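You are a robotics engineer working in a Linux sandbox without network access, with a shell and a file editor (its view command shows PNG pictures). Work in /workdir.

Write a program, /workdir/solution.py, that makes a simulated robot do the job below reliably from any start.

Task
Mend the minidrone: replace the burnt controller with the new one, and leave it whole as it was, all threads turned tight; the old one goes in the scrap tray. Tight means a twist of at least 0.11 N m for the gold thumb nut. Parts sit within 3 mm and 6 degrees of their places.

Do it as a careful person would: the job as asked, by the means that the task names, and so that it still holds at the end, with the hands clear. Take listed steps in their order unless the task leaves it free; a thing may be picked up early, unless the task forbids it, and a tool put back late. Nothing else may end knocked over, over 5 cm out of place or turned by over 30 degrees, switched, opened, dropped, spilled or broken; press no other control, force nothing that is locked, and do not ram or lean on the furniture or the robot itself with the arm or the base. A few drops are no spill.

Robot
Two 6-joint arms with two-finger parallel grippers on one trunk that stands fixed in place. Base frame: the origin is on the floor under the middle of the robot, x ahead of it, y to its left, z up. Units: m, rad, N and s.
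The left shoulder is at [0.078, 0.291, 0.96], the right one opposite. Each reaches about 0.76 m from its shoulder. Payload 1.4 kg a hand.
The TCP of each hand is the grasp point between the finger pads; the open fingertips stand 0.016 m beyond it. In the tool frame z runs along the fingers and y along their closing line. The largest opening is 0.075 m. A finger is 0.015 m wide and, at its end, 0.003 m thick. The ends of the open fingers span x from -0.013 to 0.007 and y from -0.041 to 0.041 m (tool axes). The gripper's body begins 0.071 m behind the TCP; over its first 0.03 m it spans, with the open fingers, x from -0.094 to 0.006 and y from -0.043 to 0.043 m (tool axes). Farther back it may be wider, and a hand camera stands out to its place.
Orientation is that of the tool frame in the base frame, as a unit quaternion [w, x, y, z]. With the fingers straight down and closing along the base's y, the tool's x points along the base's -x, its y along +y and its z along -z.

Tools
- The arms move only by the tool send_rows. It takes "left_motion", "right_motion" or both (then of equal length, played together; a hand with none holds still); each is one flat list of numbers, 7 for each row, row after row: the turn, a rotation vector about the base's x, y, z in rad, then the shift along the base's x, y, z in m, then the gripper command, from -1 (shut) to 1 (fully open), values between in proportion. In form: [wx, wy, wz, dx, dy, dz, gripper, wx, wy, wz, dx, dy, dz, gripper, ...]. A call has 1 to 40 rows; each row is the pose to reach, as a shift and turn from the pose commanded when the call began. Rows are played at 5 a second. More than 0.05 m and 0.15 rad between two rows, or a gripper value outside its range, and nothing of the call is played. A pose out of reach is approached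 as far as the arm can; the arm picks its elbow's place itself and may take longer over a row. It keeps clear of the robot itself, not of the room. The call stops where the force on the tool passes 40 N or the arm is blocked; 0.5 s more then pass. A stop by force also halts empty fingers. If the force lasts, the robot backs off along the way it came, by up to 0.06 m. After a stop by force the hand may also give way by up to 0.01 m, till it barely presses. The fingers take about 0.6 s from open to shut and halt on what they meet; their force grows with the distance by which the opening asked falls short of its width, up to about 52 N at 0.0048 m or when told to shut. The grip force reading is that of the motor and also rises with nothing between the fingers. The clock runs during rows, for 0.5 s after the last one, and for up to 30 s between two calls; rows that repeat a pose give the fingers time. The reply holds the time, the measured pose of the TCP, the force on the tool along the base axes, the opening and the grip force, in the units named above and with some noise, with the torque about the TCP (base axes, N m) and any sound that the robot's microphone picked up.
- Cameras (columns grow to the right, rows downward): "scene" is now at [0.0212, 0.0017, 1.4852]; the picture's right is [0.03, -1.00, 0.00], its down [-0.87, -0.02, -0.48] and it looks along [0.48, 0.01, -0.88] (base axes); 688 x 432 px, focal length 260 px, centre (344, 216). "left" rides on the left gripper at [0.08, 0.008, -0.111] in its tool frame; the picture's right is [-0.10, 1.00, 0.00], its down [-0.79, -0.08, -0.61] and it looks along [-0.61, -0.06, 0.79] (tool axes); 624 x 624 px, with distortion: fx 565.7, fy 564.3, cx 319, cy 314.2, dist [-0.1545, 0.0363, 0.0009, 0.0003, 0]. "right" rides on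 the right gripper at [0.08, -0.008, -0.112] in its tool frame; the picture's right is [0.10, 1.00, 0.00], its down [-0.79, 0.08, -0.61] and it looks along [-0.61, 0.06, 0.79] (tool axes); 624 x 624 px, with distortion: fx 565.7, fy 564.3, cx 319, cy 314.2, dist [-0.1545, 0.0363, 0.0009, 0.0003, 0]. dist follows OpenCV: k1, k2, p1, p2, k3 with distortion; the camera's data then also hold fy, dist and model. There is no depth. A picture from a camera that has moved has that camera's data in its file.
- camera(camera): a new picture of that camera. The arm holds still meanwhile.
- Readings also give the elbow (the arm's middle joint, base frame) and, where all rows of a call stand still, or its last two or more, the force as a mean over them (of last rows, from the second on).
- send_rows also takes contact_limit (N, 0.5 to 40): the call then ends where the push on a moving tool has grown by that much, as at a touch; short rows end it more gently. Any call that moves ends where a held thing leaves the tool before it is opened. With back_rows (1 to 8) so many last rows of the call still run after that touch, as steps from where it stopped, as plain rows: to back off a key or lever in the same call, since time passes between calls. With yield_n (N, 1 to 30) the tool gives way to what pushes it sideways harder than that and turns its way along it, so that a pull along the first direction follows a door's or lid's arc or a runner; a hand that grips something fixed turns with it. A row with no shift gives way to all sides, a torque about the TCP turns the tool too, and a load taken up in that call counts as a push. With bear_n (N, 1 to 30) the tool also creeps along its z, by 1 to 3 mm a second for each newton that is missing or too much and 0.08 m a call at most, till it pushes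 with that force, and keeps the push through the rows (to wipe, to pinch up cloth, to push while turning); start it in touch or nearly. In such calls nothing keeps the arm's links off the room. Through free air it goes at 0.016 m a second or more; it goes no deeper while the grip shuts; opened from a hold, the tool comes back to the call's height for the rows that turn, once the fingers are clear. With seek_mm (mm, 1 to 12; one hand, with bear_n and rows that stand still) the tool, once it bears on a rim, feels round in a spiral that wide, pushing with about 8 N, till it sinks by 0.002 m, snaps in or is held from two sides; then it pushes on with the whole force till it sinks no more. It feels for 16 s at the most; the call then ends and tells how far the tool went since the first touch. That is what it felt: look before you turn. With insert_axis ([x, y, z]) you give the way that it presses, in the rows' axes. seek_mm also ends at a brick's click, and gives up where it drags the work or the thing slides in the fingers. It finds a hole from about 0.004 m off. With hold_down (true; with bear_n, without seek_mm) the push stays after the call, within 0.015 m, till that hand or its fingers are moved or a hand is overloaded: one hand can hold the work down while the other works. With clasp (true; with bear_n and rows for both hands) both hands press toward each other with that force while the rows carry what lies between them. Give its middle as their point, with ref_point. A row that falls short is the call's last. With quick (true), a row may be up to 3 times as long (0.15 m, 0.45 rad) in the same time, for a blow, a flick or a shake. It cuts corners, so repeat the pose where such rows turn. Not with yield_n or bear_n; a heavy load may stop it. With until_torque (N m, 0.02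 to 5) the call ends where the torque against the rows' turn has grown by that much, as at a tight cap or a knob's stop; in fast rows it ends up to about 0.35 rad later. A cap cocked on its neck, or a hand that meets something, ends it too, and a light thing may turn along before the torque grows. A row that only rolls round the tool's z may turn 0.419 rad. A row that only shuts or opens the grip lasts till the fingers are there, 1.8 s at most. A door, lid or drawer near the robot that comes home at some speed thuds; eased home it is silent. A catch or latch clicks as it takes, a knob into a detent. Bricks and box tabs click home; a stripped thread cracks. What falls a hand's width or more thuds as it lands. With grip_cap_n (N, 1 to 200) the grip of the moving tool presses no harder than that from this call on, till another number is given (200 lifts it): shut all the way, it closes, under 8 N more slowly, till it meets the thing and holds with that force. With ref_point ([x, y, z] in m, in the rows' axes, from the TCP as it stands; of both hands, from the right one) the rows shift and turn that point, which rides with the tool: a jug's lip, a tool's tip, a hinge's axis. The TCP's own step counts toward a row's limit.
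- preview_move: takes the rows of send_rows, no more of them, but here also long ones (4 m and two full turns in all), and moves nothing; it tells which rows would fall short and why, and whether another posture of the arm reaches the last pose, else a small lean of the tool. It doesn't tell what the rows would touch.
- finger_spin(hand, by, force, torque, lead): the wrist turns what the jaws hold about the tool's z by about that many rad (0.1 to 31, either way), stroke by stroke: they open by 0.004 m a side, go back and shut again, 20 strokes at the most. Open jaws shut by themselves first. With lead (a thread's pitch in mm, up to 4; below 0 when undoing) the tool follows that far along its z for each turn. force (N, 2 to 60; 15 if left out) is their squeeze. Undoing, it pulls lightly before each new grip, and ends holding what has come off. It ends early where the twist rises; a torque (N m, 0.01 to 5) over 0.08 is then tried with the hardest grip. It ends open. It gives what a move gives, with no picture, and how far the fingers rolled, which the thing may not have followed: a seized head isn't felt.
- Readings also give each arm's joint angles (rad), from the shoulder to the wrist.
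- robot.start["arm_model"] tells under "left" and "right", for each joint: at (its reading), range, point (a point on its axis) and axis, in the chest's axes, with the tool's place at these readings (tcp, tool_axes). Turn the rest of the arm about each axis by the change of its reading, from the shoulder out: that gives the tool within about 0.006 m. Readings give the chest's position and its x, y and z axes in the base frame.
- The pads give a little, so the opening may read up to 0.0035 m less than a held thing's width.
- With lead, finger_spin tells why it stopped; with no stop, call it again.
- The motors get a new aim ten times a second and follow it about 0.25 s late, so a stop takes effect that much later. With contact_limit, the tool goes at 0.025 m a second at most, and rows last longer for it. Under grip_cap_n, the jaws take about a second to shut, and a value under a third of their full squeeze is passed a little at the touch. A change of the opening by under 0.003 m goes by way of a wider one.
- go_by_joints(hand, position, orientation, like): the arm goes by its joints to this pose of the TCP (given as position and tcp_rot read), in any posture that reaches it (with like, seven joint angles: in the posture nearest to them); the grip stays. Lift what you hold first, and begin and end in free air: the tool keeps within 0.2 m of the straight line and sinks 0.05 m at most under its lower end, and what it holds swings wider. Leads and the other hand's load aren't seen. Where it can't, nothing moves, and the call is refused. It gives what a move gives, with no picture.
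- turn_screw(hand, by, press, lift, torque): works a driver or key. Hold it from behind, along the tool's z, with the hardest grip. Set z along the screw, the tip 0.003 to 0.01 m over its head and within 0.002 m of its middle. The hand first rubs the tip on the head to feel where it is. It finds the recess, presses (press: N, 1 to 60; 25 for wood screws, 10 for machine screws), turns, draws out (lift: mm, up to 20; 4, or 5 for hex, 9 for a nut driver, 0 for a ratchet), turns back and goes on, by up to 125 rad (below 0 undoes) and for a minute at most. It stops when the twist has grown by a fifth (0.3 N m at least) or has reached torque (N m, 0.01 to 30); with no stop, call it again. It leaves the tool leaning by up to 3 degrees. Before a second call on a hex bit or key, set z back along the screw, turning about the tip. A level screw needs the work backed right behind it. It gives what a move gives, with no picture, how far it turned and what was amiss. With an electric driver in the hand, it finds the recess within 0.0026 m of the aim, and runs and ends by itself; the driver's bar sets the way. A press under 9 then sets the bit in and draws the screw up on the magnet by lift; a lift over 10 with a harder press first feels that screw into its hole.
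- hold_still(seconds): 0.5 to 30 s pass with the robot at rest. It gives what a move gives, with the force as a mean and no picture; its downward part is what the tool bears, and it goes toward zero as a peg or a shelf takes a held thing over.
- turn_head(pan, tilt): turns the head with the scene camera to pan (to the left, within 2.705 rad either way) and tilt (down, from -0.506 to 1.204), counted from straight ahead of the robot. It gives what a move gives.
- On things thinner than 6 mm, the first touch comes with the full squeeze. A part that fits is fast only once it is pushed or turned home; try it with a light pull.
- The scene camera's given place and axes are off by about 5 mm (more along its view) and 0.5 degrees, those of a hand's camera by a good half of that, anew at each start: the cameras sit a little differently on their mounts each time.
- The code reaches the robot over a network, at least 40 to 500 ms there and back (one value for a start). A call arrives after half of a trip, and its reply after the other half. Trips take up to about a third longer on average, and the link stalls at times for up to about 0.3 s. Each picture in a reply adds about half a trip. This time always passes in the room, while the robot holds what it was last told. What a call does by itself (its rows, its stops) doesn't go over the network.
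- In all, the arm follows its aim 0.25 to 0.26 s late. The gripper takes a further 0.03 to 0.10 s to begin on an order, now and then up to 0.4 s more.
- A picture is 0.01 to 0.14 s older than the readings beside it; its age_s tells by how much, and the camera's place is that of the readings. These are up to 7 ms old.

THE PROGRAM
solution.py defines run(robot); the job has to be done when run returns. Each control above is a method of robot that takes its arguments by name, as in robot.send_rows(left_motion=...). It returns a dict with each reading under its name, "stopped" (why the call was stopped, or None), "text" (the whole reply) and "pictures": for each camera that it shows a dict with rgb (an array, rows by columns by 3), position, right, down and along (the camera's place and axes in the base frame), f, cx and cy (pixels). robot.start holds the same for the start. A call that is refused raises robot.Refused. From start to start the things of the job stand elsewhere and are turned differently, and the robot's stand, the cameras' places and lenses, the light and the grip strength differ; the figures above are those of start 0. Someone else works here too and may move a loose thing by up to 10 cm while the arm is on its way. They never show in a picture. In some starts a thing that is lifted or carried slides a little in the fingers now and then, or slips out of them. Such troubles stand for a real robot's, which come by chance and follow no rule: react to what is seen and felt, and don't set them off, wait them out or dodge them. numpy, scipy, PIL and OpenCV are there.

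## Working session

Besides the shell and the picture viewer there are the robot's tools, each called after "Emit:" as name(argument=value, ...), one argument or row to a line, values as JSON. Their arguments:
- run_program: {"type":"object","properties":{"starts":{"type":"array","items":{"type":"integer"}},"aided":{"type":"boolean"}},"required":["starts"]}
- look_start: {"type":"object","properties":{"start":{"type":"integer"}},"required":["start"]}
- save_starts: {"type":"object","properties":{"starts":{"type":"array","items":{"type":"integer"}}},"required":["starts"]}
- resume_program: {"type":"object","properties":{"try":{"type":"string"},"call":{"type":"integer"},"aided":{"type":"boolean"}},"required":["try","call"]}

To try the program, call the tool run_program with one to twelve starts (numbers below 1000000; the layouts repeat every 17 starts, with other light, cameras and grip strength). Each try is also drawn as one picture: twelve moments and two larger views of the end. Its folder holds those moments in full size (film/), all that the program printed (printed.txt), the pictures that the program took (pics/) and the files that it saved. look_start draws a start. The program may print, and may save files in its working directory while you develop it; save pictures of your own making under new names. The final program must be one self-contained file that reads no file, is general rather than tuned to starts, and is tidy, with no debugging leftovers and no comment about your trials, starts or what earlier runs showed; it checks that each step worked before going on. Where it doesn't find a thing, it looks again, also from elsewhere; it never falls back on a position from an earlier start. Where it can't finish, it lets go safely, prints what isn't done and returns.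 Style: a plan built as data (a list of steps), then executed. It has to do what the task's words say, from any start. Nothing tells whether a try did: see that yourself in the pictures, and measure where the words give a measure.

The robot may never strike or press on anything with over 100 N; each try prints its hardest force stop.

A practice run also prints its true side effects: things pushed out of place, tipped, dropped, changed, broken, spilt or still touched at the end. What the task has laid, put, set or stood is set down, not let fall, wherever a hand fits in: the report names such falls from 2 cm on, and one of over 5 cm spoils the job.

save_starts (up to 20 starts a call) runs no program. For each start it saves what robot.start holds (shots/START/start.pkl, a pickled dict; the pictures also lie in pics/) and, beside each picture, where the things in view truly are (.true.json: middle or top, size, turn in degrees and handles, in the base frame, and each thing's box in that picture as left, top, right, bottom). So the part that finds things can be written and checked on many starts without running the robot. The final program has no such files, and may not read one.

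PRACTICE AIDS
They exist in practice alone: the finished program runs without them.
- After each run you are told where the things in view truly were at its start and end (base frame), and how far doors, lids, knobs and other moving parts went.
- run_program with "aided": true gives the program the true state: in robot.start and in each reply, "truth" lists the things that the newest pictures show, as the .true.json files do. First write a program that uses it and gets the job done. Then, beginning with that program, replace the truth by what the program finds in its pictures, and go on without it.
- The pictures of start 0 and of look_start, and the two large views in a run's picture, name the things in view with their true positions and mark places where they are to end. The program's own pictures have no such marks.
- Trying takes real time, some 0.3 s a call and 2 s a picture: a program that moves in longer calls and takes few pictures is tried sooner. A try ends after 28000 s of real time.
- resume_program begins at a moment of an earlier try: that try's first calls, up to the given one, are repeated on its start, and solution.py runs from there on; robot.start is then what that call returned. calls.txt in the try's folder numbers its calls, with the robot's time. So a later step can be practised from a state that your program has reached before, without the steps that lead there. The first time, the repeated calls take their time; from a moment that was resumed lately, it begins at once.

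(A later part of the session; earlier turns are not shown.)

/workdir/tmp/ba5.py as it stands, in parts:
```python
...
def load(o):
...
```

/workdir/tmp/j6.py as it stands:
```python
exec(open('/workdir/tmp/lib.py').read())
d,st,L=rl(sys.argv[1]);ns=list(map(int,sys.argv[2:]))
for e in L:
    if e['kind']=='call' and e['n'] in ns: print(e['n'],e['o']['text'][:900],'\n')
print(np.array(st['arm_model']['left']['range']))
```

```bash
cd /workdir && cat src/e_bench.py; cat src/c_models.py
```

```text
# ------------------------------------------------------ what is on the bench

# How far a thing may be from where it is thought to be, along and about its own axes.
FIXED = (.005, .005, .005, .012, .012, .012)
LYING = (.005, .005, .005, .012, .012, .06)
STANDING = (.005, .005, .005, 0, 0, 0)
SEATED = (.0004, .0004, 0, 0, 0, .004)
THREADED = (0, 0, .001, 0, 0, 0)
HELD = (.001, .001, .001, .02, .02, .02)
UPRIGHT = (.001, .001, .001, 0, 0, 0)
GAUGED = (.001, .001, 0, 0, 0, 0)
LOOSE = (.002, .002, .002, .04, .04, .03)

Fit = namedtuple('Fit', 'seen locals counts')


class Thing:
    """Something of a kind, with a pose on its base: another thing, an arm's tool, or the room (None)."""

    def __init__(self, name, kind, base=None, seat=np.eye(4), play=LYING):
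        self.name, self.kind = name, kind
        self.base, self.seat, self.local, self.play = base, seat, seat, play
        self.met = self.shown = 0
        self.heading = self.berth = self.stroke = None
        self.failed_grasps = []

    @property
    def pose(self):
        return self.local if self.base is None else self.base.pose @ self.local

    @property
    def root(self):
        """The arm that holds it, or the thing on the bench that carries it."""
        return self if self.base is None else self.base.root if isinstance(self.base, Thing) else self.base

    @property
    def share(self):
        return self.met / max(self.shown, 1)

    def hand_to(self, base, play):
        """Keeps its place in the room and takes another base."""
        self.local = self.pose if base is None else inv(base.pose) @ self.pose
        self.base, self.play = base, play


def track(view, things, seen, arm=None, span=20):
    """Fits things to a picture. The first stands on the bench, about at `seen` in the camera's frame; the others
    are on it or in the hand."""
    models, screens = [thing.kind.model for thing in things], arm.screens() if arm else []
    priors = [thing.seat if thing.play is SEATED else thing.local for thing in things]

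    def places(x):
        placed = {arm: inv(arm.mount)} if arm else {}
        for thing, prior, step in zip(things, priors, x.reshape(-1, 6)):
            placed[thing] = (seen if thing is things[0] else placed[thing.base] @ prior) @ twist(step)
        return [placed[thing] for thing in things]

    def edges(poses):
        return visible_edges(view, models, poses, screens)

    if span:
        poses, wide = places(np.zeros(6 * len(things))), span > 30
        on_bench = [pair for thing, *pair in zip(things, poses, edges(poses)) if thing.root is things[0]]
        seen = slide(view, *zip(*on_bench), span, np.arange(-2, 3) * .04 if wide else (0,),
                     (.93, 1, 1.07) if wide else (1,)) @ seen
        if things[0].play is not FIXED:
            seen = inv(arm.eye) @ standing(arm.eye, seen)
    x, counts = refine([view] * len(things), places, edges, np.concatenate([thing.play for thing in things]),
                       (4, 3, 2, 2) if not arm else (10, 8, 6, 6, 4, 3, 2, 2) if span > 30 else (10, 6, 4, 3, 2, 2))
    return Fit(places(x)[0], [prior @ twist(step) for prior, step in zip(priors, x.reshape(-1, 6))], counts)


def refit(view, arm, part):
    """Looks for a part that has slid in the fingers. Gives its pose in the tool frame and its share of edges."""
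    def edges(poses):
        return visible_edges(view, [part.kind.model], poses, screens)

    screens, fits = arm.screens(), []
    for pitch in (0, -.15, .15, -.3, .3):
        C = inv(arm.mount) @ shift(z=.012) @ pose(rot([0, pitch, 0])) @ shift(z=-.012) @ part.local
        C = slide(view, [C], edges([C]), 48) @ C
        x, counts = refine([view], lambda x: [C @ twist(x)], edges, LOOSE, (10, 6, 4, 3, 2, 2))
        fits.append((arm.mount @ C @ twist(x), counts[0, 0] / max(counts[0, 1], 30)))
    return max(fits, key=lambda fit: fit[1])


def share_of(things, fit, fewest=30):
    """How much of the outline of things[0] and what it carries lies on edges."""
    met, shown = fit.counts[[thing.root is things[0] for thing in things]].sum(0)
    return met / max(shown, fewest)


def recognise(view, things, eye, place, arm=None):
    """The best fit of things[0], with what it carries, near a place and at any yaw."""
    def met(fit):
        return fit.counts[[thing.root is things[0] for thing in things], 0].sum()

    fit = max((track(view, things, inv(eye) @ place @ spin(yaw), arm, 28 if arm else 0)
               for yaw in np.arange(-.01, things[0].kind.period, np.pi / 12)), key=met)
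    return max(fit, track(view, things, inv(eye) @ standing(eye, fit.seen), arm, 0), key=met)


def way_round(view, kind, seen):
    """The quarter turn that puts a square part's token where the picture shows it; None where that is not clear."""
    tint, *spots = kind.token

    def contrast(C):
        with_tint, without = (view.colours(view.pixels(apply(C, points))[None])[0] @ tint for points in spots)
        return (with_tint.mean() - without.mean()) * view.shows(apply(C, spots[1])).all()

    turns = [spin(quarter * np.pi / 2) for quarter in range(4)]
    scores = [max(contrast(seen @ turn @ shift(x)) for x in (-.0008, 0, .0008)) for turn in turns]
    second, best = np.sort(scores)[2:]
    trace('way round', np.round(scores))
    return turns[np.argmax(scores)] if best > max(18, 2 * second) else None


def standing(eye, seen):
    """The pose on the bench of something seen from a camera whose own pose is less sure."""
    P = eye @ seen
    ray = P[:3, 3] - eye[:3, 3]
    return shift(*(P[:3, 3] + ray * (BENCH - P[2, 3]) / ray[2])) @ spin(yaw_of(P))


class BenchMap:
    """Where the bench top is bare, from the head's picture: a grid round the jig, laid along the jig's sides."""

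    CELL, RADIUS = .004, .4

    def __init__(self, view, jig, movable):
        self.origin, cells = jig.pose, grid((0, 0), self.RADIUS, self.CELL)
        self.places = cells @ jig.pose[:2, :2].T + jig.pose[:2, 3]
        colours, plain = view.top_view(view.given, [], self.places, BENCH)
        colours = np.log(cv2.GaussianBlur(colours, (0, 0), .8) + 40)
        steps = cells[:, 0, 0]
        for axis in (0, 1):                                  # a straight edge that runs past the jig is the bench's rim
            slope = maximum_filter1d(np.linalg.norm(np.gradient(colours, axis=axis), axis=-1), 3, axis)
            along = np.percentile(np.compress(np.abs(steps) < .13, slope, 1 - axis), 25, 1 - axis)
            rims = steps[(along > max(.05, 3 * np.median(along))) & (np.abs(steps) > .115)]
            plain &= cells[..., axis] > rims[rims < 0].max(initial=-1) - 1.5 * self.CELL
            plain &= cells[..., axis] < rims[rims > 0].min(initial=1) + 1.5 * self.CELL
        inner = cv2.erode(plain.astype(np.uint8), np.ones((9, 9))) > 0
        colours -= .7 * colours.mean(-1, keepdims=True)      # a shadow changes the brightness alone
        edges = inner & (np.linalg.norm(np.gradient(colours, axis=(0, 1)), axis=(0, 3)) > .045)
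        for thing in [jig] + movable:
            edges &= ~self.covered(thing.kind, thing.pose, .028)
        lines = cv2.connectedComponents(edges.astype(np.uint8))[1]
        edges &= np.bincount(lines.ravel())[lines] > 30
        self.bare = plain & (cv2.morphologyEx(edges.astype(np.uint8), cv2.MORPH_CLOSE, np.ones((9, 9))) == 0)

    def covered(self, kind, P, margin):
        return (np.abs((self.places - P[:2, 3]) @ P[:2, :2]) < np.array(kind.size) + margin).all(-1)

    def clearance(self, free):
        """A function that gives, for sets of points, how far each set is from the nearest cell that is not free."""
        distance = cv2.distanceTransform(np.pad(free, 1).astype(np.uint8), cv2.DIST_L2, 5) * self.CELL

        def least(points):
            local = (np.asarray(points)[..., :2] - self.origin[:2, 3]) @ self.origin[:2, :2]
            cells = np.clip(np.round(local / self.CELL).astype(int) + len(distance) // 2, 0, len(distance) - 1)
            return distance[cells[..., 0], cells[..., 1]].min(-1)
        return least


# -------------------------------------------------------------------- models
# The drone's frame has its origin on the bench under its middle, and y toward its tail.
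# Each loose part has its origin in the middle of its underside.

BENCH = 0.78
STUD_Y = 0.042
MOTORS = [(x, y) for x in (-.05805, .05805) for y in (-.05805, .05805)]
PINS = [(x, y) for x in (-.01525, .01525) for y in (-.01525, .01525)]


def mark(outline, height, tint):
    return Prism(outline, height, height, tint)


def jig_model():
    return [Prism(box(.08366, .08366), .0008, .0082, WOOD, spacing=.006),
            Prism(box(.08366, .08366), .0083, .0083, WOOD, spacing=.006)]


def frame_model():
    model = [Prism(box(.015, .0617, .005), .0227, .0265, DARK), Prism(box(.023, .0235), .0227, .0265)]
    model += [Prism(circle(.0015, pin, 6), .027, .049) for pin in PINS]
    for sy in (-1, 1):
        model += [Prism(box(.013, .0044, .002, (0, sy * STUD_Y)), .027, .0505, PINK),
                  Prism(circle(.0025, (0, sy * STUD_Y), 8), .051, .060),
                  Prism(box(.0105, .011, centre=(0, sy * .058)), .026, .046)]
    for motor in MOTORS:
        turn = rot([0, 0, np.arctan2(motor[1], motor[0])])[:2, :2]
        model += [Prism(box(.03, .0054, centre=(.05, 0)) @ turn.T, .0227, .0265, DARK),
                  Prism(circle(.0125, motor, 12), .009, .026),
                  Prism(circle(.0102, motor, 12), .020, .038),
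                  Prism(circle(.0105, motor), .03845, .04045, PINK),
                  Prism(circle(.0025, motor, 6), .040, .052)]
    return model


def nut_model():
    return [Prism(circle(.0099), .0073, .019, BRASS), mark(circle(.0099), .0191, ANY),
            mark(circle(.00277, corners=12), .0191, BORE)]


def canopy_model():
    return [Prism(box(.018, .054, .007), 0, .002, ANY),
            Prism(box(.0141, .0131), .003, .0051, PINK),
            Prism(box(.008, .008), .004, .020),
            *(mark(circle(.0028, (0, y), 12), .0021, ANY) for y in (-STUD_Y, STUD_Y))]


def eyelets():
    return [mark(circle(radius, pin, 12), .009, tint) for pin in PINS for radius, tint in ((.00345, GOLD), (.00216, DARK))]


def board_model():
    return [Prism(box(.02, .02, .0035), 0, .0085, PURPLE), *eyelets(),
            mark([(0, -.012), (.0091, -.0008), (-.0091, -.0008)], .0086, LIGHT),
            mark(box(.00355, .006, centre=(0, .0052)), .0086, LIGHT)]


def controller_model():
    return [Prism(box(.0215, .0215, .0038), 0, .0085, GREEN), *eyelets(),
            Prism(box(.011, .003, centre=(0, .0255)), .001, .007)]


def tray_model():
    return [Prism(box(.065, .05, .006), .001, .027, RED, solid=False, spacing=.005)]


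# size: half its extent; hue, patch, height: the coloured patch that gives it away, its half width and its height;
# period: the turn after which it looks the same. A part is gripped across its x, where it has the given width, with
# the fingertips `low` above its underside; it is clear of its pins or studs once lifted by `rise`.
# A square part has a token that tells which way round it lies: a tint, points that have it and points that lack it.
# sure: the share of its outline that has to lie on edges for it to count as seen; bulge: what sticks out toward +y.
Kind = namedtuple('Kind', 'model size hue patch height period width low rise token sure bulge',
                  defaults=(0,) * 9 + (.45, 0))
ARROW = (LIGHT, [(x, -.0025, .0086) for x in (-.0055, .0055)], [(x, .0025, .0086) for x in (-.0055, .0055)])
CAPACITOR_BAND = (GOLD, [(-.0053, y, .007) for y in (.0245, .026, .0275)],
                  [(x, y, .007) for x in (-.0087, -.0019) for y in (.0245, .0275)])
FRAME = Kind(frame_model())
JIG = Kind(jig_model(), (.084, .084), 325, .014, .060, np.pi)
TRAY = Kind(tray_model(), (.065, .05), 2, .055, .02, np.pi)
NUT = Kind(nut_model(), (.01, .01), 44, .01, .014, 0, .019, .008, .006)
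CANOPY = Kind(canopy_model(), (.018, .054), 325, .014, .008, np.pi, .016, .009, .008, sure=.4)
BOARD = Kind(board_model(), (.02, .02), 275, .02, .007, np.pi / 2, .040, .0028, .0135, ARROW, .3)
CONTROLLER = Kind(controller_model(), (.0215, .029), 145, .0215, .007, np.pi / 2, .043, .0023, .0225, CAPACITOR_BAND, .3, .007)

# The outline of a finger as its hand's camera sees it: x, y outward from the pad, z in the tool frame.
FINGER_CORNERS = np.array([[-.04515, .00197, -.028], [-.01809, .00015, .00205], [-.00526, .0001, .016],
                           [.00508, .00012, .016], [.00609, .0025, .016], [.00575, .00305, .015],
                           [.00572, .00552, .001], [.00596, .00761, -.0116], [.00615, .0193, -.04]])
FINGER_EDGES = [(0, 1, 16), (1, 2, 8), (2, 3, 4), (3, 4, 3), (5, 6, 8), (6, 7, 6), (7, 8, 12)]
CAMERA_CHIN = [(.097, y, -.098) for y in (-.03, -.01, .01, .03)]   # the lowest edge of the camera's housing
# Sections through a finger: z, least x, greatest y.
FINGER_SECTIONS = [(.016, -.0053, .003), (-.012, -.031, .0077), (-.07, -.08, .032)]


def finger_outline(gap):
    points, tangents = [], []
    for side in (1, -1):
        corners = (FINGER_CORNERS + [0, gap / 2, 0]) * [1, side, 1]
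        for a, b, count in FINGER_EDGES:
            edge = corners[b] - corners[a]
            points.append(corners[a] + (np.arange(count)[:, None] + .5) / count * edge)
            tangents.append(np.tile(edge / np.linalg.norm(edge), (count, 1)))
    points = np.concatenate(points)
    return points, np.concatenate(tangents), np.tile(ANY, (len(points), 1))


def hand_bodies(gap):
    """Fingers and palm as convex bodies in the tool frame."""
    hulls = [[[x, y, z] for x in (-.1, .012) for y in (-.1, .1) for z in (-.058, -.1)]]
    for side in (1, -1):
        for pair in zip(FINGER_SECTIONS, FINGER_SECTIONS[1:]):
            hulls.append([[x, side * (gap / 2 + y), z] for z, back, out in pair for x in (back, .006) for y in (0, out)])
    return [ConvexHull(hull).equations - [0, 0, 0, .0007] for hull in hulls]
```

```bash
cd /workdir && cat tmp/tt.py | head -30; cat tmp/v3.py | head -40; python3 - <<'E'
import pickle,numpy as np
st,L=pickle.load(open('runs/032_start18/log.pkl','rb'))
o=None
for e in L:
    if e['kind']=='call' and e['o'].get('truth') and 85<e['n']<228:
        T=e['o']['truth']
        fr=[t for t in T if t['name']=='minidrone frame']
        s=' '.join('%s %s %s %s'%(t['name'][:6],np.round(np.array(t['centre'])*1000,1),t['yaw'],t['tilt']) for t in T if 'centre' in t and ('nut' in t['name'] or 'frame' in t['name']) and t['centre'][2]>.795)
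        print(e['n'],s)
E
```

```text
"""believed vs true centre per look: tt.py RUN lo hi name truthname"""
exec(open('/workdir/tmp/lib.py').read())
O=looks(sys.argv[1]);lo,hi=map(int,sys.argv[2:4]);name=sys.argv[4];tn=sys.argv[5]
H={'canopy':.010,'flight board':.0045,'new controller':.0045,'burnt controller':.0045,'first nut':.0095,'second nut':.0095,'scrap tray':.014}
for n,o in sorted(O.items()):
    if lo<=n<=hi and 'poses' in o and name in o['poses'] and o['truth']:
        fr=[t for t in o['truth'] if t['name']=='minidrone frame'];T=[t for t in o['truth'] if tn in t['name']]
        if not fr or not T or 'frame' not in o['poses']: continue
        b=apply(o['poses'][name],[0,0,H[name]])-o['poses']['frame'][:3,3];t=min(T,key=lambda t:np.linalg.norm((np.array(t['centre'])-np.r_[fr[0]['centre'][:2],BENCH])-b))
        th=[x for x in o['state']['things'] if x['name']==name][0]
        print(n,'believed',np.round(b*1e3,1),'lean',round(np.degrees(lean_of(o['poses'][name])),1),'true',np.round((np.array(t['centre'])-np.r_[fr[0]['centre'][:2],BENCH])*1e3,1),t['yaw'],t['tilt'],'frame z',fr[0]['centre'][2],'local',np.round(th['local'][:3,3]*1e3,1),'%d/%d'%o['counts'][name])
"""v3.py RUN:n[r] ... crops around the fingertips; r = raw"""
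exec(open('/workdir/tmp/lib.py').read())
ims=[];C={}
for a in sys.argv[1:]:
    run,n=a.split(':');raw=n.endswith('r');n=int(n.rstrip('r'))
    if run not in C: C[run]=looks(run)
    o=C[run][n];im=crop(o) if raw or 'poses' not in o else over(o)
    im=np.ascontiguousarray(im[:468]);cv2.putText(im,a,(4,460),0,.6,(255,255,0),2);ims.append(im)
sheet(ims,2 if len(ims)<5 else 3)
86 gold t [384. -83. 846.] 178.0 0 minidr [384. -41. 815.] -90.0 0
87 gold t [384. -83. 846.] 178.0 0 minidr [384. -41. 815.] -90.0 0
88 gold t [384. -83. 847.] 17.0 0 minidr [384. -41. 815.] -90.0 0
89 gold t [384. -83. 847.] 17.0 0 minidr [384. -41. 815.] -90.0 0
90 gold t [384. -83. 847.] -144.0 0 minidr [384. -41. 815.] -90.0 0
91 gold t [384. -83. 847.] -144.0 0 minidr [384. -41. 815.] -90.0 0
92 gold t [384. -83. 847.] 59.0 0 minidr [384. -41. 815.] -90.0 0
93 gold t [384. -83. 847.] 59.0 0 minidr [384. -41. 815.] -90.0 0
94 gold t [384. -83. 848.] -102.0 0 minidr [384. -41. 815.] -90.0 0
95 gold t [384. -83. 848.] -102.0 0 minidr [384. -41. 815.] -90.0 0
96 gold t [384. -82. 848.] 104.0 0 minidr [384. -40. 815.] -90.0 0
97 gold t [384. -82. 848.] 104.0 0 minidr [384. -40. 815.] -90.0 0
98 gold t [383. -83. 849.] -111.0 0 minidr [384. -40. 815.] -90.0 0
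99 gold t [383. -83. 849.] -111.0 0 minidr [384. -40. 815.] -90.0 0
100 gold t [384. -82. 849.] -110.0 0 minidr [384. -40. 815.] -90.0 0
101 gold t [384. -83. 849.] -114.0 0 minidr [384. -41. 815.] -90.0 0
102 gold t [384. -83. 849.] -114.0 0 minidr [384. -41. 815.] -90.0 0
103 gold t [384. -83. 849.] -114.0 0 minidr [384. -41. 815.] -90.0 0
104 gold t [384. -83. 849.] -114.0 0 minidr [384. -41. 815.] -90.0 0
105 gold t [384. -83. 849.] -114.0 0 minidr [384. -41. 815.] -90.0 0
106 gold t [384. -83. 849.] -114.0 0 minidr [384. -41. 815.] -90.0 0
107 gold t [384. -83. 849.] -114.0 0 minidr [384. -41. 815.] -90.0 0
108 gold t [384. -83. 849.] -114.0 0 minidr [384. -41. 815.] -90.0 0
109 gold t [384. -83. 849.] -114.0 0 minidr [384. -41. 815.] -90.0 0
110 gold t [384. -83. 849.] -114.0 0 minidr [384. -41. 815.] -90.0 0
111 gold t [384. -83. 849.] -114.0 0 minidr [384. -41. 815.] -90.0 0
112 gold t [384. -83. 849.] -114.0 0 minidr [384. -41. 815.] -90.0 0
113 gold t [384. -83. 849.] -114.0 0 minidr [384. -41. 815.] -90.0 0
114 gold t [384. -83. 849.] -114.0 0 minidr [384. -41. 815.] -90.0 0
115 gold t [384. -83. 849.] -114.0 0 minidr [384. -41. 815.] -90.0 0
116 gold t [384. -83. 849.] -114.0 0 minidr [384. -41. 815.] -90.0 0
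117 gold t [384. -83. 849.] -114.0 0 minidr [384. -41. 815.] -90.0 0
118 gold t [384. -83. 849.] -114.0 0 minidr [384. -41. 815.] -90.0 0
119 gold t [384. -83. 849.] -114.0 0 minidr [384. -41. 815.] -90.0 0
120 gold t [384. -81. 849.] -109.0 0 minidr [384. -39. 815.] -90.0 0
121 gold t [384. -81. 849.] -109.0 0 minidr [384. -39. 815.] -90.0 0
122 gold t [383. -81. 849.] -111.0 0 minidr [383. -39. 815.] -90.0 0
123 gold t [384. -81. 849.] -111.0 0 minidr [384. -39. 815.] -90.0 0
124 gold t [384. -81. 849.] -111.0 0 minidr [384. -39. 815.] -90.0 0
125 gold t [384. -81. 849.] -111.0 0 minidr [384. -39. 815.] -90.0 0
126 gold t [384. -81. 849.] -111.0 0 minidr [384. -39. 815.] -90.0 0
127 gold t [384. -81. 849.] -111.0 0 minidr [384. -39. 815.] -90.0 0
128 gold t [384. -81. 849.] -111.0 0 minidr [384. -39. 815.] -90.0 0
129 gold t [384. -81. 849.] -111.0 0 minidr [384. -39. 815.] -90.0 0
130 gold t [384. -81. 849.] -111.0 0 minidr [384. -39. 815.] -90.0 0
131 gold t [384. -81. 849.] -111.0 0 minidr [384. -39. 815.] -90.0 0
132 gold t [384. -81. 849.] -111.0 0 minidr [384. -39. 815.] -90.0 0
133 gold t [384. -81. 849.] -111.0 0 minidr [384. -39. 815.] -90.0 0
134 gold t [384. -81. 849.] -111.0 0 minidr [384. -39. 815.] -90.0 0
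135 gold t [384. -81. 849.] -111.0 0 minidr [384. -39. 815.] -90.0 0
136 gold t [384. -81. 849.] -111.0 0 minidr [384. -39. 815.] -90.0 0
137 gold t [384. -81. 849.] -111.0 0 minidr [384. -39. 815.] -90.0 0
138 gold t [384. -81. 849.] -111.0 0 minidr [384. -39. 815.] -90.0 0
139 gold t [384. -82. 849.] -109.0 0 minidr [384. -40. 815.] -90.0 0
140 gold t [384. -82. 849.] -109.0 0 minidr [384. -40. 815.] -90.0 0
141 gold t [384. -82. 849.] -109.0 0 minidr [384. -40. 815.] -90.0 0
142 gold t [385. -82. 849.] -109.0 0 minidr [384. -40. 815.] -90.0 0
143 gold t [384. -82. 849.] -109.0 0 minidr [384. -40. 815.] -90.0 0
144 gold t [384. -82. 850.] -109.0 0 minidr [384. -40. 816.] -90.0 0
145 gold t [384. -82. 850.] -109.0 0 minidr [384. -40. 816.] -90.0 0
146 gold t [384. -82. 849.] -109.0 0 minidr [384. -40. 815.] -90.0 0
147 gold t [384. -82. 849.] -109.0 0 minidr [384. -40. 815.] -90.0 0
148 gold t [384. -81. 849.] -109.0 0 minidr [384. -39. 815.] -90.0 0
149 gold t [384. -81. 849.] -109.0 0 minidr [384. -39. 815.] -90.0 0
150 gold t [385. -82. 849.] -109.0 0 minidr [384. -40. 815.] -90.0 0
151 gold t [385. -82. 849.] -109.0 0 minidr [384. -40. 815.] -90.0 0
152 gold t [385. -82. 849.] -109.0 0 minidr [384. -40. 815.] -90.0 0
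153 gold t [385. -82. 849.] -109.0 0 minidr [384. -40. 815.] -90.0 0
154 gold t [385. -82. 849.] -109.0 1 minidr [384. -40. 815.] -90.0 0
155 gold t [385. -82. 851.] -109.0 1 minidr [384. -40. 817.] -90.0 1
156 gold t [385. -82. 851.] -109.0 1 minidr [384. -40. 817.] -90.0 1
157 gold t [385. -82. 849.] -109.0 1 minidr [384. -40. 815.] -90.0 1
158 gold t [384. -82. 849.] -109.0 0 minidr [384. -40. 815.] -90.0 0
159 gold t [384. -82. 849.] -109.0 0 minidr [384. -40. 815.] -90.0 0
160 gold t [384. -82. 849.] -109.0 0 minidr [384. -40. 815.] -90.0 0
161 gold t [385. -81. 849.] -109.0 0 minidr [384. -39. 815.] -90.0 0
162 gold t [385. -82. 849.] -109.0 0 minidr [384. -40. 815.] -90.0 0
163 gold t [385. -82. 849.] -109.0 0 minidr [384. -40. 815.] -90.0 0
164 gold t [385. -82. 849.] -109.0 0 minidr [384. -40. 815.] -90.0 0
165 gold t [385. -82. 849.] -109.0 0 minidr [384. -40. 815.] -90.0 0
166 gold t [385. -82. 850.] -109.0 1 minidr [384. -40. 816.] -90.0 1
167 gold t [385. -82. 851.] -109.0 1 minidr [384. -40. 817.] -90.0 1
168 gold t [385. -82. 851.] -109.0 1 minidr [384. -40. 817.] -90.0 1
169 gold t [385. -82. 849.] -109.0 1 minidr [384. -40. 815.] -90.0 1
170 gold t [384. -82. 849.] -109.0 0 minidr [384. -40. 815.] -90.0 0
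171 gold t [384. -82. 849.] -109.0 0 minidr [384. -40. 815.] -90.0 0
172 gold t [384. -82. 849.] -109.0 0 minidr [384. -40. 815.] -90.0 0
173 gold t [385. -81. 849.] -109.0 0 minidr [385. -39. 815.] -90.0 0
174 gold t [385. -82. 849.] -109.0 0 minidr [384. -40. 815.] -90.0 0
175 gold t [385. -82. 849.] -109.0 0 minidr [384. -40. 815.] -90.0 0
176 gold t [385. -82. 849.] -109.0 0 minidr [384. -40. 815.] -90.0 0
177 gold t [385. -82. 849.] -109.0 0 minidr [384. -40. 815.] -90.0 0
178 gold t [385. -82. 849.] -109.0 0 minidr [384. -40. 815.] -90.0 0
179 gold t [384. -82. 849.] -109.0 0 minidr [384. -40. 815.] -90.0 0
180 gold t [384. -82. 851.] -109.0 0 minidr [384. -40. 817.] -90.0 0
181 gold t [384. -82. 851.] -109.0 0 minidr [384. -40. 817.] -90.0 0
182 gold t [384. -82. 849.] -109.0 0 minidr [384. -40. 815.] -90.0 0
183 gold t [384. -82. 849.] -109.0 0 minidr [384. -40. 815.] -90.0 0
184 gold t [384. -82. 849.] -109.0 0 minidr [384. -40. 815.] -90.0 0
185 gold t [384. -82. 849.] -109.0 0 minidr [384. -40. 815.] -90.0 0
186 gold t [385. -82. 849.] -109.0 0 minidr [385. -40. 815.] -90.0 0
187 gold t [385. -82. 849.] -109.0 0 minidr [385. -40. 815.] -90.0 0
188 gold t [385. -82. 849.] -109.0 0 minidr [385. -40. 815.] -90.0 0
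189 gold t [385. -82. 849.] -109.0 0 minidr [385. -40. 815.] -90.0 0
190 gold t [385. -82. 849.] -109.0 0 minidr [385. -40. 815.] -90.0 0
191 gold t [385. -82. 849.] -109.0 0 minidr [384. -40. 815.] -90.0 0
192 gold t [385. -82. 850.] -109.0 1 minidr [384. -40. 816.] -90.0 1
193 gold t [385. -82. 851.] -109.0 1 minidr [384. -40. 817.] -90.0 1
194 gold t [385. -82. 851.] -109.0 1 minidr [384. -40. 817.] -90.0 1
195 gold t [384. -82. 849.] -109.0 0 minidr [384. -40. 815.] -90.0 0
196 gold t [384. -82. 849.] -109.0 0 minidr [384. -40. 815.] -90.0 0
197 gold t [384. -81. 849.] -110.0 0 minidr [384. -39. 815.] -90.0 0
198 gold t [384. -81. 849.] -110.0 0 minidr [384. -39. 815.] -90.0 0
199 gold t [385. -81. 849.] -110.0 0 minidr [385. -39. 815.] -90.0 0
200 gold t [384. -83. 849.] -120.0 0 minidr [384. -41. 815.] -90.0 0
201 gold t [384. -83. 849.] -120.0 0 minidr [384. -41. 815.] -90.0 0
202 gold t [384. -83. 849.] -123.0 0 minidr [384. -41. 815.] -90.0 0
203 gold t [384. -83. 849.] -123.0 0 minidr [384. -41. 815.] -90.0 0
204 gold t [384. -83. 849.] -123.0 0 minidr [384. -41. 815.] -90.0 0
205 gold t [384. -83. 849.] -123.0 0 minidr [384. -41. 815.] -90.0 0
206 gold t [384. -83. 849.] -123.0 0 minidr [384. -41. 815.] -90.0 0
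207 gold t [384. -83. 849.] -123.0 0 minidr [384. -41. 815.] -90.0 0
208 gold t [384. -83. 849.] -123.0 0 minidr [384. -41. 815.] -90.0 0
209 gold t [384. -83. 849.] -123.0 0 minidr [384. -41. 815.] -90.0 0
210 gold t [384. -83. 849.] -123.0 0 minidr [384. -41. 815.] -90.0 0
211 gold t [384. -83. 849.] -123.0 0 minidr [384. -41. 815.] -90.0 0
212 gold t [384. -83. 849.] -123.0 0 minidr [384. -41. 815.] -90.0 0
213 gold t [384. -83. 849.] -123.0 0 minidr [384. -41. 815.] -90.0 0
214 gold t [384. -83. 849.] -123.0 0 minidr [384. -41. 815.] -90.0 0
215 gold t [384. -83. 849.] -123.0 0 minidr [384. -41. 815.] -90.0 0
216 gold t [384. -83. 849.] -123.0 0 minidr [384. -41. 815.] -90.0 0
217 gold t [384. -83. 849.] -123.0 0 minidr [384. -41. 815.] -90.0 0
218 gold t [384. -83. 849.] -123.0 0 minidr [384. -41. 815.] -90.0 0
219 gold t [384. -83. 849.] -123.0 0 minidr [384. -41. 815.] -90.0 0
220 gold t [384. -82. 849.] -123.0 0 minidr [384. -40. 815.] -90.0 0
221 gold t [383. -82. 849.] 83.0 2 minidr [384. -40. 815.] -90.0 0
222 gold t [383. -82. 849.] 83.0 2 minidr [384. -40. 815.] -90.0 0
223 gold t [383. -82. 849.] 83.0 2 minidr [384. -40. 815.] -90.0 0
224 gold t [384. -82. 852.] 83.0 4 minidr [384. -40. 815.] -90.0 0
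225 gold t [384. -82. 852.] 83.0 4 minidr [384. -40. 815.] -90.0 0
226 gold t [386. -81. 867.] 84.0 7 minidr [384. -40. 815.] -90.0 0
227 gold t [386. -81. 867.] 84.0 7 minidr [384. -40. 815.] -90.0 0
```

```bash
cd /workdir && python3 - <<'E'
import pickle,numpy as np
np.set_printoptions(precision=3,suppress=True,linewidth=200)
st,L=pickle.load(open('runs/032_start18/log.pkl','rb'))
P={e['n']:e for e in L if e['kind']=='play'}
for e in L:
    if e['kind']=='call' and e['name']=='send_rows' and (95<e['n']<103 or 137<e['n']<153 or 198<e['n']<202 or 219<e['n']<226):
        o=e['o'];p=P.get(e['n'])
        print(e['n'],len(e['kw']['right_motion'])//7,'gap',o['right_finger_gap'],'gf',o['right_grasp_force'],'F',o['right_wrist_force'],'T',o['right_ft_torque'],'z',o['right_position'][2],'lag',np.round((p['command']-p['q'])*1e3) if p else None, o['stopped'], o['time_s'])
E
sed -n 60,125p runs/032_start18/trace.txt | cut -c1-170
```

```text
96 29 gap 0.0339 gf 0.0 F [-4.1, -3.9, -0.8] T [0.02, -0.08, 0.06] z 0.8653 lag [  7.  23. -21.  17.  -6.  20.] None 280.2
98 29 gap 0.0341 gf 0.0 F [-3.7, -3.8, 0.8] T [-0.03, -0.09, 0.06] z 0.8655 lag [  6.  25. -24.  23.  -7.  21.] None 288.0
100 3 gap 0.019 gf 25.2 F [1.4, 0.4, 0.1] T [0.02, 0.01, -0.01] z 0.8665 lag [ 2. -5. -2.  2.  6.  2.] None 289.8
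101 14 gap 0.0 gf 0.1 F [4.6, 3.5, 0.4] T [-0.04, 0.08, 0.02] z 0.8738 lag [  -15.    92.  -116.   364.   -31. -1122.] stopped in row 10 (right hand): the held thing left the tool; the commanded pose is now the measured one 292.5
138 3 gap 0.0189 gf 30.2 F [0.1, -0.7, 0.1] T [0.01, -0.02, -0.01] z 0.8684 lag [-2. -0. -8. -5. -1. -9.] None 363.1
139 14 gap 0.0177 gf 30.5 F [-6.0, -2.6, 0.1] T [0.16, -0.15, -0.13] z 0.8681 lag [ -2.  22. -13.  10.  22. -24.] None 367.1
140 1 gap 0.0177 gf 30.3 F [-2.7, -1.0, -1.1] T [0.04, -0.18, -0.12] z 0.8689 lag [-2.  1. -8. -1.  1. -9.] None 368.1
142 3 gap 0.0177 gf 30.1 F [-0.8, -0.4, -3.2] T [-0.01, -0.13, -0.02] z 0.8703 lag [ -3. -30. -28.  20. -18.  -3.] None 369.8
143 2 gap 0.0177 gf 30.5 F [-0.6, -0.6, -3.3] T [-0.08, -0.14, -0.01] z 0.8706 lag [ -2. -32. -32.  26. -18.  -3.] None 370.9
144 2 gap 0.0177 gf 30.7 F [-0.9, 0.0, -3.6] T [-0.12, -0.13, 0.0] z 0.8714 lag [ -2. -35. -32.  27. -18.  -3.] None 372.0
146 5 gap 0.0177 gf 30.6 F [1.4, 0.1, 5.6] T [-0.07, -0.1, 0.03] z 0.8679 lag [ -3.  26.  13. -23. -15.  -3.] None 374.3
147 3 gap 0.0339 gf 0.1 F [-1.1, 0.1, -1.0] T [0.0, -0.01, -0.03] z 0.8675 lag [-2. -2. -8. -1. -0. -7.] None 375.7
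148 14 gap 0.0339 gf 0.1 F [-3.8, -4.2, -0.3] T [0.03, -0.07, 0.04] z 0.8648 lag [  0.  22. -23.  23. -17.   7.] None 379.2
150 3 gap 0.019 gf 30.1 F [-0.8, -1.1, -0.2] T [0.02, 0.0, -0.06] z 0.8652 lag [ -2.   0.  -7. -19.  -2.  -8.] None 381.0
151 14 gap 0.0178 gf 30.7 F [-6.7, -3.6, -0.2] T [0.17, -0.15, -0.19] z 0.8649 lag [ -3.  15. -14.  15.  22. -25.] None 385.1
152 1 gap 0.0178 gf 30.5 F [-3.3, -1.3, 0.0] T [0.07, -0.11, -0.06] z 0.8654 lag [-3.  1. -8. -0. -0. -9.] None 386.0
199 3 gap 0.019 gf 30.2 F [0.0, 1.0, -0.4] T [-0.02, 0.06, 0.0] z 0.8657 lag [ -2.   1.  -6. -21.  -4.  -9.] None 454.1
200 14 gap 0.0001 gf 39.7 F [5.0, 3.2, 0.3] T [-0.05, 0.13, 0.07] z 0.8688 lag [  -10.    90.  -129.   371.   -26. -1140.] stopped in row 10 (right hand): the held thing left the tool; the commanded pose is now the measured one 456.8
220 3 gap 0.0186 gf 30.2 F [-0.9, -0.1, 0.2] T [0.02, 0.0, 0.0] z 0.8668 lag [  9.  -7.  21. -41.   5. -12.] None 491.3
221 14 gap 0.0185 gf 29.9 F [-4.3, -2.0, 0.1] T [0.04, -0.01, -0.04] z 0.8672 lag [  4.  50. -44.  35.  20. -26.] None 494.9
222 1 gap 0.0185 gf 30.1 F [3.3, 3.0, 3.2] T [-0.1, 0.09, -0.03] z 0.8685 lag [  9.  10.  -2. -12.   7. -10.] None 495.7
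224 3 gap 0.0185 gf 29.9 F [4.6, 2.0, 0.3] T [-0.11, 0.06, -0.01] z 0.8732 lag [ 11.  -4.  -9.  -7.  -2. -17.] None 497.6
171.8 n=62 press -17.8 -6.0
176.1 n=66    look first nut fir:68/70 jump [ 0.   0.  -1.6]
176.1 n=66 ===== unscrew second nut
176.1 n=66 stroke right [ 0.26 -4.36 -0.76]
187.3 n=69    look jig jig:74/76 fra:73/105 bur:0/9 fli:3/16 can:49/72 sec:69/70 jump [4.1 2.2 0.8]
192.0 n=71    look jig jig:61/66 fra:74/113 bur:0/14 fli:9/27 can:52/82 sec:66/70 jump [-0.3 -0.4 -1.1]
192.0 n=71 servo [ -2.1  -2.1  -3.9 -13.4  19.3  -3.5]
195.9 n=73    look jig jig:64/70 fra:79/114 bur:1/13 fli:7/24 can:47/80 sec:66/70 jump [-0.   0.   0.3]
195.9 n=73 servo [-1.2 -0.8  0.2  0.8  1.6 -0.6]
200.3 n=76 lowered -0.3
200.3 n=77    look jig jig:59/66 fra:72/107 bur:0/16 fli:12/33 can:49/75 sec:64/70 jump [0.2 0.  0.1]
200.3 n=77 straddle [ 0.4  0.2 -0.3  2.8  0.9  0. ]
208.4 n=79    look jig jig:65/68 fra:72/105 bur:0/16 fli:11/33 can:43/77 sec:63/70 jump [1.8 0.1 0.7]
208.4 n=79 wind 0.48 [ 2.4  1.9 -2.3]
216.5 n=81    look jig jig:58/64 fra:72/108 bur:1/16 fli:9/33 can:47/77 sec:67/70 jump [ 0.   0.1 -0. ]
216.5 n=81 wind 0.81 [-1.   0.5 -1.1]
224.4 n=83    look jig jig:58/66 fra:73/107 bur:1/16 fli:12/33 can:45/78 sec:68/70 jump [-0.2  0.1 -0.2]
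224.4 n=83 wind 1.18 [-0.2  1.  -0.8]
232.2 n=85    look jig jig:58/66 fra:79/110 bur:0/15 fli:12/33 can:49/78 sec:69/70 jump [ 0.1 -0.2  0.2]
232.2 n=85 wind 1.65 [-0.3 -0.2 -1.1]
240.1 n=87    look jig jig:56/63 fra:76/112 bur:0/15 fli:13/33 can:44/79 sec:67/70 jump [-0.2  0.2 -0.2]
240.1 n=87 wind 2.05 [-1.   0.  -0.6]
248.2 n=89    look jig jig:56/64 fra:77/112 bur:0/15 fli:13/32 can:44/80 sec:67/70 jump [0.3 0.  0.3]
248.2 n=89 wind 2.48 [-0.1 -0.2 -0.4]
256.3 n=91    look jig jig:63/64 fra:78/112 bur:0/15 fli:13/32 can:51/84 sec:66/70 jump [-0.1 -0.6  0.1]
256.3 n=91 wind 3.13 [-0.1 -0.6 -0.8]
264.3 n=93    look jig jig:55/64 fra:75/110 bur:1/15 fli:13/32 can:41/81 sec:62/70 jump [-0.  1.  0.]
264.3 n=93 wind 3.36 [0.1 1.1 0.2]
272.2 n=95    look jig jig:60/64 fra:75/111 bur:0/15 fli:13/32 can:47/85 sec:64/70 jump [-0.2 -0.3 -0.2]
272.2 n=95 wind 3.87 [ 0.7 -0.2 -0.9]
280.2 n=97    look jig jig:60/66 fra:79/112 bur:0/15 fli:13/32 can:54/83 sec:61/70 jump [ 0.3 -0.1 -0.1]
280.2 n=97 wind 4.25 [-0.2 -1.  -0.3]
288.0 n=99    look jig jig:57/64 fra:80/113 bur:0/15 fli:15/32 can:53/86 sec:63/70 jump [0.3 0.2 0.3]
288.0 n=99 wind 4.76 [ 0.2  0.2 -0.4]
289.8 n=100 gap 0.019
292.5 n=101 STOPPED stopped in row 10 (right hand): the held thing left the tool; the commanded pose is now the measured one
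293.7 n=102 TROUBLE the arm stopped: stopped in row 10 (right hand): the held thing left the tool; the commanded pose is now the measured one play:603 < comes_off:1326 < 
293.7 n=102    truth [('gold t', [97.0, 168.0, 9.0], 112.0, 0), ('gold t', [0.0, -43.0, 69.0], -114.0, 0)]
296.9 n=104 stroke right [ 0.26 -4.36 -0.76]
303.1 n=106    look jig jig:68/68 fra:71/103 bur:0/7 fli:3/14 can:48/65 sec:70/70 jump [-2.8  0.5 -0.1]
307.1 n=108    look jig jig:66/68 fra:73/104 bur:0/10 fli:4/17 can:51/74 sec:68/70 jump [ 0.8 -1.2 -0.6]
307.1 n=108 servo [ -0.8  -7.7   4.2  -1.6  14.5 -32.4]
310.8 n=110    look jig jig:66/68 fra:72/104 bur:0/10 fli:6/20 can:45/80 sec:67/70 jump [0.2 0.1 0.1]
310.8 n=110 servo [ -1.   -3.5   3.2  -4.5   4.2 -15.2]
314.6 n=112    look jig jig:65/68 fra:75/108 bur:0/11 fli:6/21 can:46/82 sec:66/70 jump [-0.2 -0.1 -0.1]
314.6 n=112 servo [-1.2 -2.5  0.3 -2.2  5.5 -7.3]
318.4 n=114    look jig jig:65/68 fra:74/109 bur:1/11 fli:6/21 can:51/82 sec:68/70 jump [-0.7  0.  -0. ]
318.4 n=114 servo [-0.  -0.7  1.7 -4.   2.8 -0.9]
322.6 n=117 lowered 1.7
322.6 n=118    look jig jig:63/66 fra:74/112 bur:0/13 fli:11/30 can:51/87 sec:67/70 jump [0.4 0.8 0.1]
322.6 n=118 straddle [ 0.3 -0.6  1.9 -2.8  0.5 -0.5]
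324.4 n=119 gap 0.019
328.4 n=120 STOPPED stopped in row 14 (right hand): the held thing left the tool; the commanded pose is now the measured one
329.6 n=121 TROUBLE the arm stopped: stopped in row 14 (right hand): the held thing left the tool; the commanded pose is now the measured one play:603 < comes_off:1326 < 
329.6 n=121    truth [('gold t', [97.0, 168.0, 9.0], 112.0, 0), ('gold t', [0.0, -41.0, 69.0], -109.0, 0)]
332.9 n=123 stroke right [ 0.26 -4.36 -0.76]
341.5 n=125    look jig jig:78/80 fra:75/106 bur:0/9 fli:0/15 can:49/74 sec:69/70 jump [ 0.4 -2.2  0.4]
345.4 n=127    look jig jig:71/74 fra:74/112 bur:0/14 fli:19/36 can:47/89 sec:68/70 jump [-0.5  0.6 -0.5]
345.4 n=127 servo [ -0.    5.1  -3.9  -6.8 -13.4  15.3]
349.2 n=129    look jig jig:74/76 fra:80/115 bur:0/12 fli:9/24 can:46/86 sec:68/70 jump [ 0.  -0.2  0. ]
349.2 n=129 servo [  0.7   2.1  -1.5  -0.8 -12.1   6.5]
352.9 n=131    look jig jig:72/74 fra:82/117 bur:0/13 fli:8/18 can:52/85 sec:69/70 jump [ 0.1 -0.   0.2]
352.9 n=131 servo [ 0.7  2.2 -1.  -4.9 -9.1  4.7]
356.8 n=133    look jig jig:69/72 fra:79/116 bur:0/13 fli:8/18 can:52/86 sec:68/70 jump [ 0.1  0.3 -0.2]
356.8 n=133 servo [-0.2  1.  -1.3 -2.  -3.   3.5]
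361.3 n=136 lowered 1.5
```

```bash
cd /workdir && for f in runs/0[12][0-9]_*/trace.txt runs/03*/trace.txt; do c=$(grep -c -E "TROUBLE" $f); if [ $c -gt 0 ]; then echo "== $f"; grep -A1 -E "TROUBLE" $f | grep -E "TROUBLE|truth" | grep -A1 -E "slipped|left the tool" | cut -c1-210 | head -8; fi; done 2>/dev/null | grep -v '^--' | tail -90; ls runs | wc -l
```

```text
== runs/028_start0/trace.txt
== runs/028_start12/trace.txt
== runs/028_start2/trace.txt
== runs/028_start4/trace.txt
== runs/028_start5/trace.txt
== runs/028_start6/trace.txt
== runs/028_start7/trace.txt
== runs/028_start8/trace.txt
 41.7 n=15 TROUBLE the arm stopped: stopped in row 7 (left hand): the held thing left the tool; the commanded pose is now the measured one play:585 < wind:1248 < unscrew:1346
 41.7 n=15    truth [('gold t', [0.0, 41.0, 64.0], -90.0, 0), ('gold t', [0.0, -43.0, 64.0], -87.0, 0)]
 96.5 n=36 TROUBLE the arm stopped: stopped in row 5 (left hand): the held thing left the tool; the commanded pose is now the measured one play:585 < wind:1248 < unscrew:1346
 96.5 n=36    truth [('gold t', [0.0, 41.0, 64.0], -90.0, 0), ('gold t', [0.0, -43.0, 65.0], -174.0, 0)]
235.7 n=83 TROUBLE the arm stopped: stopped in row 10 (left hand): the held thing left the tool; the commanded pose is now the measured one play:585 < comes_off:1262 < unscrew:1351
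235.7 n=83    truth [('gold t', [-1.0, 42.0, 64.0], -90.0, 0), ('gold t', [-1.0, -42.0, 69.0], -149.0, 0)]
386.1 n=144 TROUBLE the arm stopped: stopped in row 1 (left hand): the held thing left the tool; the commanded pose is now the measured one play:585 < wind:1248 < unscrew:1346
386.1 n=144    truth [('gold t', [-1.0, 42.0, 65.0], 153.0, 0), ('gold t', [-102.0, -111.0, 9.0], -24.0, 0)]
== runs/029_start0/trace.txt
== runs/029_start4/trace.txt
== runs/029_start5/trace.txt
== runs/029_start6/trace.txt
== runs/029_start7/trace.txt
402.9 n=163 TROUBLE the arm stopped: stopped in row 6 (left hand): the held thing left the tool; the commanded pose is now the measured one play:591 < move:617 < set_down:1253 < set_aside:1405
402.9 n=163    truth [('purple', [-93.0, -119.0, 4.0], -90.0, 0)]
== runs/031_start18/trace.txt
== runs/031_start21/trace.txt
355.1 n=154 TROUBLE the arm stopped: stopped in row 17 (left hand): the held thing left the tool; the commanded pose is now the measured one play:597 < comes_off:1313 < unscrew:1406
355.1 n=154    truth [('gold t', [-31.0, 35.0, 69.0], 28.0, 0), ('gold t', [-109.0, -21.0, 9.0], -97.0, 0)]
== runs/031_start26/trace.txt
480.2 n=222 TROUBLE the arm stopped: stopped in row 10 (right hand): the held thing left the tool; the commanded pose is now the measured one play:597 < travel:635 < go:1149 < offer:1463 < fit:1474
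480.2 n=222    truth [('new co', [89.0, -151.0, 4.0], -93.0, 0), ('burnt ', [-12.0, 174.0, 8.0], 0.0, 0)]
== runs/031_start27/trace.txt
== runs/031_start30/trace.txt
== runs/031_start33/trace.txt
== runs/032_start18/trace.txt
293.7 n=102 TROUBLE the arm stopped: stopped in row 10 (right hand): the held thing left the tool; the commanded pose is now the measured one play:603 < comes_off:1326 < unscrew:1428
293.7 n=102    truth [('gold t', [97.0, 168.0, 9.0], 112.0, 0), ('gold t', [0.0, -43.0, 69.0], -114.0, 0)]
329.6 n=121 TROUBLE the arm stopped: stopped in row 14 (right hand): the held thing left the tool; the commanded pose is now the measured one play:603 < comes_off:1326 < unscrew:1428
329.6 n=121    truth [('gold t', [97.0, 168.0, 9.0], 112.0, 0), ('gold t', [0.0, -41.0, 69.0], -109.0, 0)]
458.0 n=201 TROUBLE the arm stopped: stopped in row 10 (right hand): the held thing left the tool; the commanded pose is now the measured one play:603 < comes_off:1326 < unscrew:1428
458.0 n=201    truth [('gold t', [97.0, 168.0, 9.0], 112.0, 0), ('gold t', [0.0, -43.0, 69.0], -120.0, 0)]
== runs/032_start38/trace.txt
88
```

```bash
cd /workdir && cat tmp/j5.py; python3 tmp/j5.py 032_start38 496 515; python3 tmp/j6.py 032_start38 499 499 | cut -c1-900; grep -h REALIGN runs/03[12]_*/trace.txt
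```

```text
"""command vs reading per call (needs 'play' notes): j5.py RUN lo hi"""
exec(open('/workdir/tmp/lib.py').read())
d,st,L=rl(sys.argv[1]);lo,hi=map(int,sys.argv[2:4]);last=None
for e in L:
    if e['kind']=='play' and lo<=e['n']<=hi:
        r=lambda x:np.round(x*1e3).astype(int);last=last or e
        print(e['n'],e['side'][0],'daim',r(e['aim']-last['aim']),'dq',r(e['q']-last['q']),'aim-q',r(e['aim']-e['q']),'cmd-q',r(e['command']-e['q']),'bias',r(e['bias']));last=e
497 l daim [0 0 0 0 0 0] dq [0 0 0 0 0 0] aim-q [1 0 0 0 0 0] cmd-q [ 3 -4  2 -7  5  1] bias [ 2 -4  2 -7  4  0]
498 l daim [ -1 -34 -20  53   0   0] dq [ -2 -26 -20  39   0   0] aim-q [ 2 -7  0 14  0  0] cmd-q [ -4 -39 -13  23   3  -2] bias [ 2 -4  2 -7  4  0]
499 l daim [  -48   590 -1350  1047   232   774] dq [  -41   598 -1413  1071   236   783] aim-q [ -5 -15  64 -10  -3  -9] cmd-q [-11 -47  81 -33  17   7] bias [ 2 -4  2 -7  4  0]
501 l daim [ -1  -6  95 -86   4   5] dq [-12 -13 167 -81  -1  -8] aim-q [  6  -8  -8 -15   2   4] cmd-q [  8 -12  -6 -22   6   5] bias [ 2 -4  2 -7  4  0]
503 l daim [-1  4 -4  2 -6 -3] dq [ 1  4  5 -8 -4 -4] aim-q [  4  -8 -18  -5   0   5] cmd-q [  8 -14 -19 -18   5   7] bias [  4  -7  -1 -13   5   2]
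505 l daim [ 6 -4  4 -1  3  3] dq [  5 -19  16  -7   9   1] aim-q [  5   8 -29   1  -5   7] cmd-q [ 10  -2 -38 -14   0  11] bias [  6 -10  -8 -15   5   4]
507 l daim [-1  2 -6  4 -5  0] dq [  4   9 -20   6 -10   2] aim-q [ -1   2 -16  -1   0   4] cmd-q [  7  -5 -36 -16   4  11] bias [  8  -7 -20 -15   3   7]
509 l daim [ 2 -6 13 -9  6  1] dq [  0   4 -47  -3   8   3] aim-q [ 1 -8 44 -7 -1  2] cmd-q [  8 -14  18 -22   2  11] bias [  7  -6 -26 -15   3   8]
511 l daim [ 1  2 -4  3  0  1] dq [ 4 -1 42  1 -7  3] aim-q [-2 -4 -2 -5  5  0] cmd-q [  6 -14 -11 -23   8   9] bias [  7  -9  -9 -18   3   9]
513 l daim [ -2  -2  35 -34   0  -1] dq [-4 -3  7 -6  1 -1] aim-q [  1  -3  26 -34   4  -1] cmd-q [  0 -25  32 -70   8  -3] bias [  7 -11 -10 -20   5   9]
514 l daim [  0  -1  22 -21   0   0] dq [  0 -23  45 -34   0  -4] aim-q [  1  19   3 -20   5   4] cmd-q [  0 -12   9 -56   8   1] bias [  7 -11 -10 -20   5   9]
515 l daim [ -1 -19  -3  20  -5  -4] dq [ 2 -2  2  0  0 -2] aim-q [-2  2 -2  0  0  2] cmd-q [  4  -9 -12 -20   5  11] bias [  7 -11 -10 -20   5   9]
499 time_s: 955.6
left_position: [0.5374, 0.054, 0.9044]
left_tcp_rot: [0.257, -0.367, 0.891, 0.071]
left_wrist_force: [4.7, -2.4, 1.2]
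left_mean force: [4.04, -2.71, 1.01]
left_ft_torque: [-0.07, 0.01, -0.06]
left_finger_gap: 0.0179
left_grasp_force: 27.0
left_joint angles: [0.557, 1.073, 0.0, 0.515, 1.347, 2.073, 1.283]
left_elbow: [0.2739, 0.1663, 1.0833]
right_position: [0.2863, -0.4045, 0.987]
right_tcp_rot: [-0.001, -0.022, 1.0, -0.017]
right_wrist_force: [0.0, -0.2, -0.4]
right_mean force: [-0.06, 0.37, -0.14]
right_ft_torque: [-0.03, -0.02, 0.0]
right_finger_gap: 0.075
right_grasp_force: 0.0
right_joint angles: [-0.344, 0.054, 0.0, 1.742, 1.335, 1.604, -0.387]
right_elbow: [0.0928, -0.3137, 1.2257]
left joints allow a turn about the tool's z of: [0.175, -0.698]
chest position: [0.0001, 0.0001, 0.96]
chest axes: [[1.0, 0.0, 0.0], [0.0, 1.0, 0.0], [0.0, 0.0, 1.0]]
head pan, tilt: [0.0, 

[[-2.583  3.019]
 [-1.536  2.059]
 [ 0.     0.   ]
 [ 0.035  3.054]
 [-1.536  1.536]
 [ 0.035  3.107]
 [-2.059  2.059]]
 27.1 n=9 REALIGN [  1.  29. -61.  34.  -3.  -1.]
362.9 n=157 REALIGN [   2.  -85.  207.  -63.   -8. -293.]
505.8 n=228 REALIGN [  1.  32. -50.  61. -10.  -4.]
955.6 n=499 REALIGN [ -5. -15.  64. -10.  -3.  -9.]
1274.8 n=672 REALIGN [  0.  36. -75.  48.  -6.  -1.]
1347.2 n=716 REALIGN [-16.  56. -73.  97. -61.  11.]
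```

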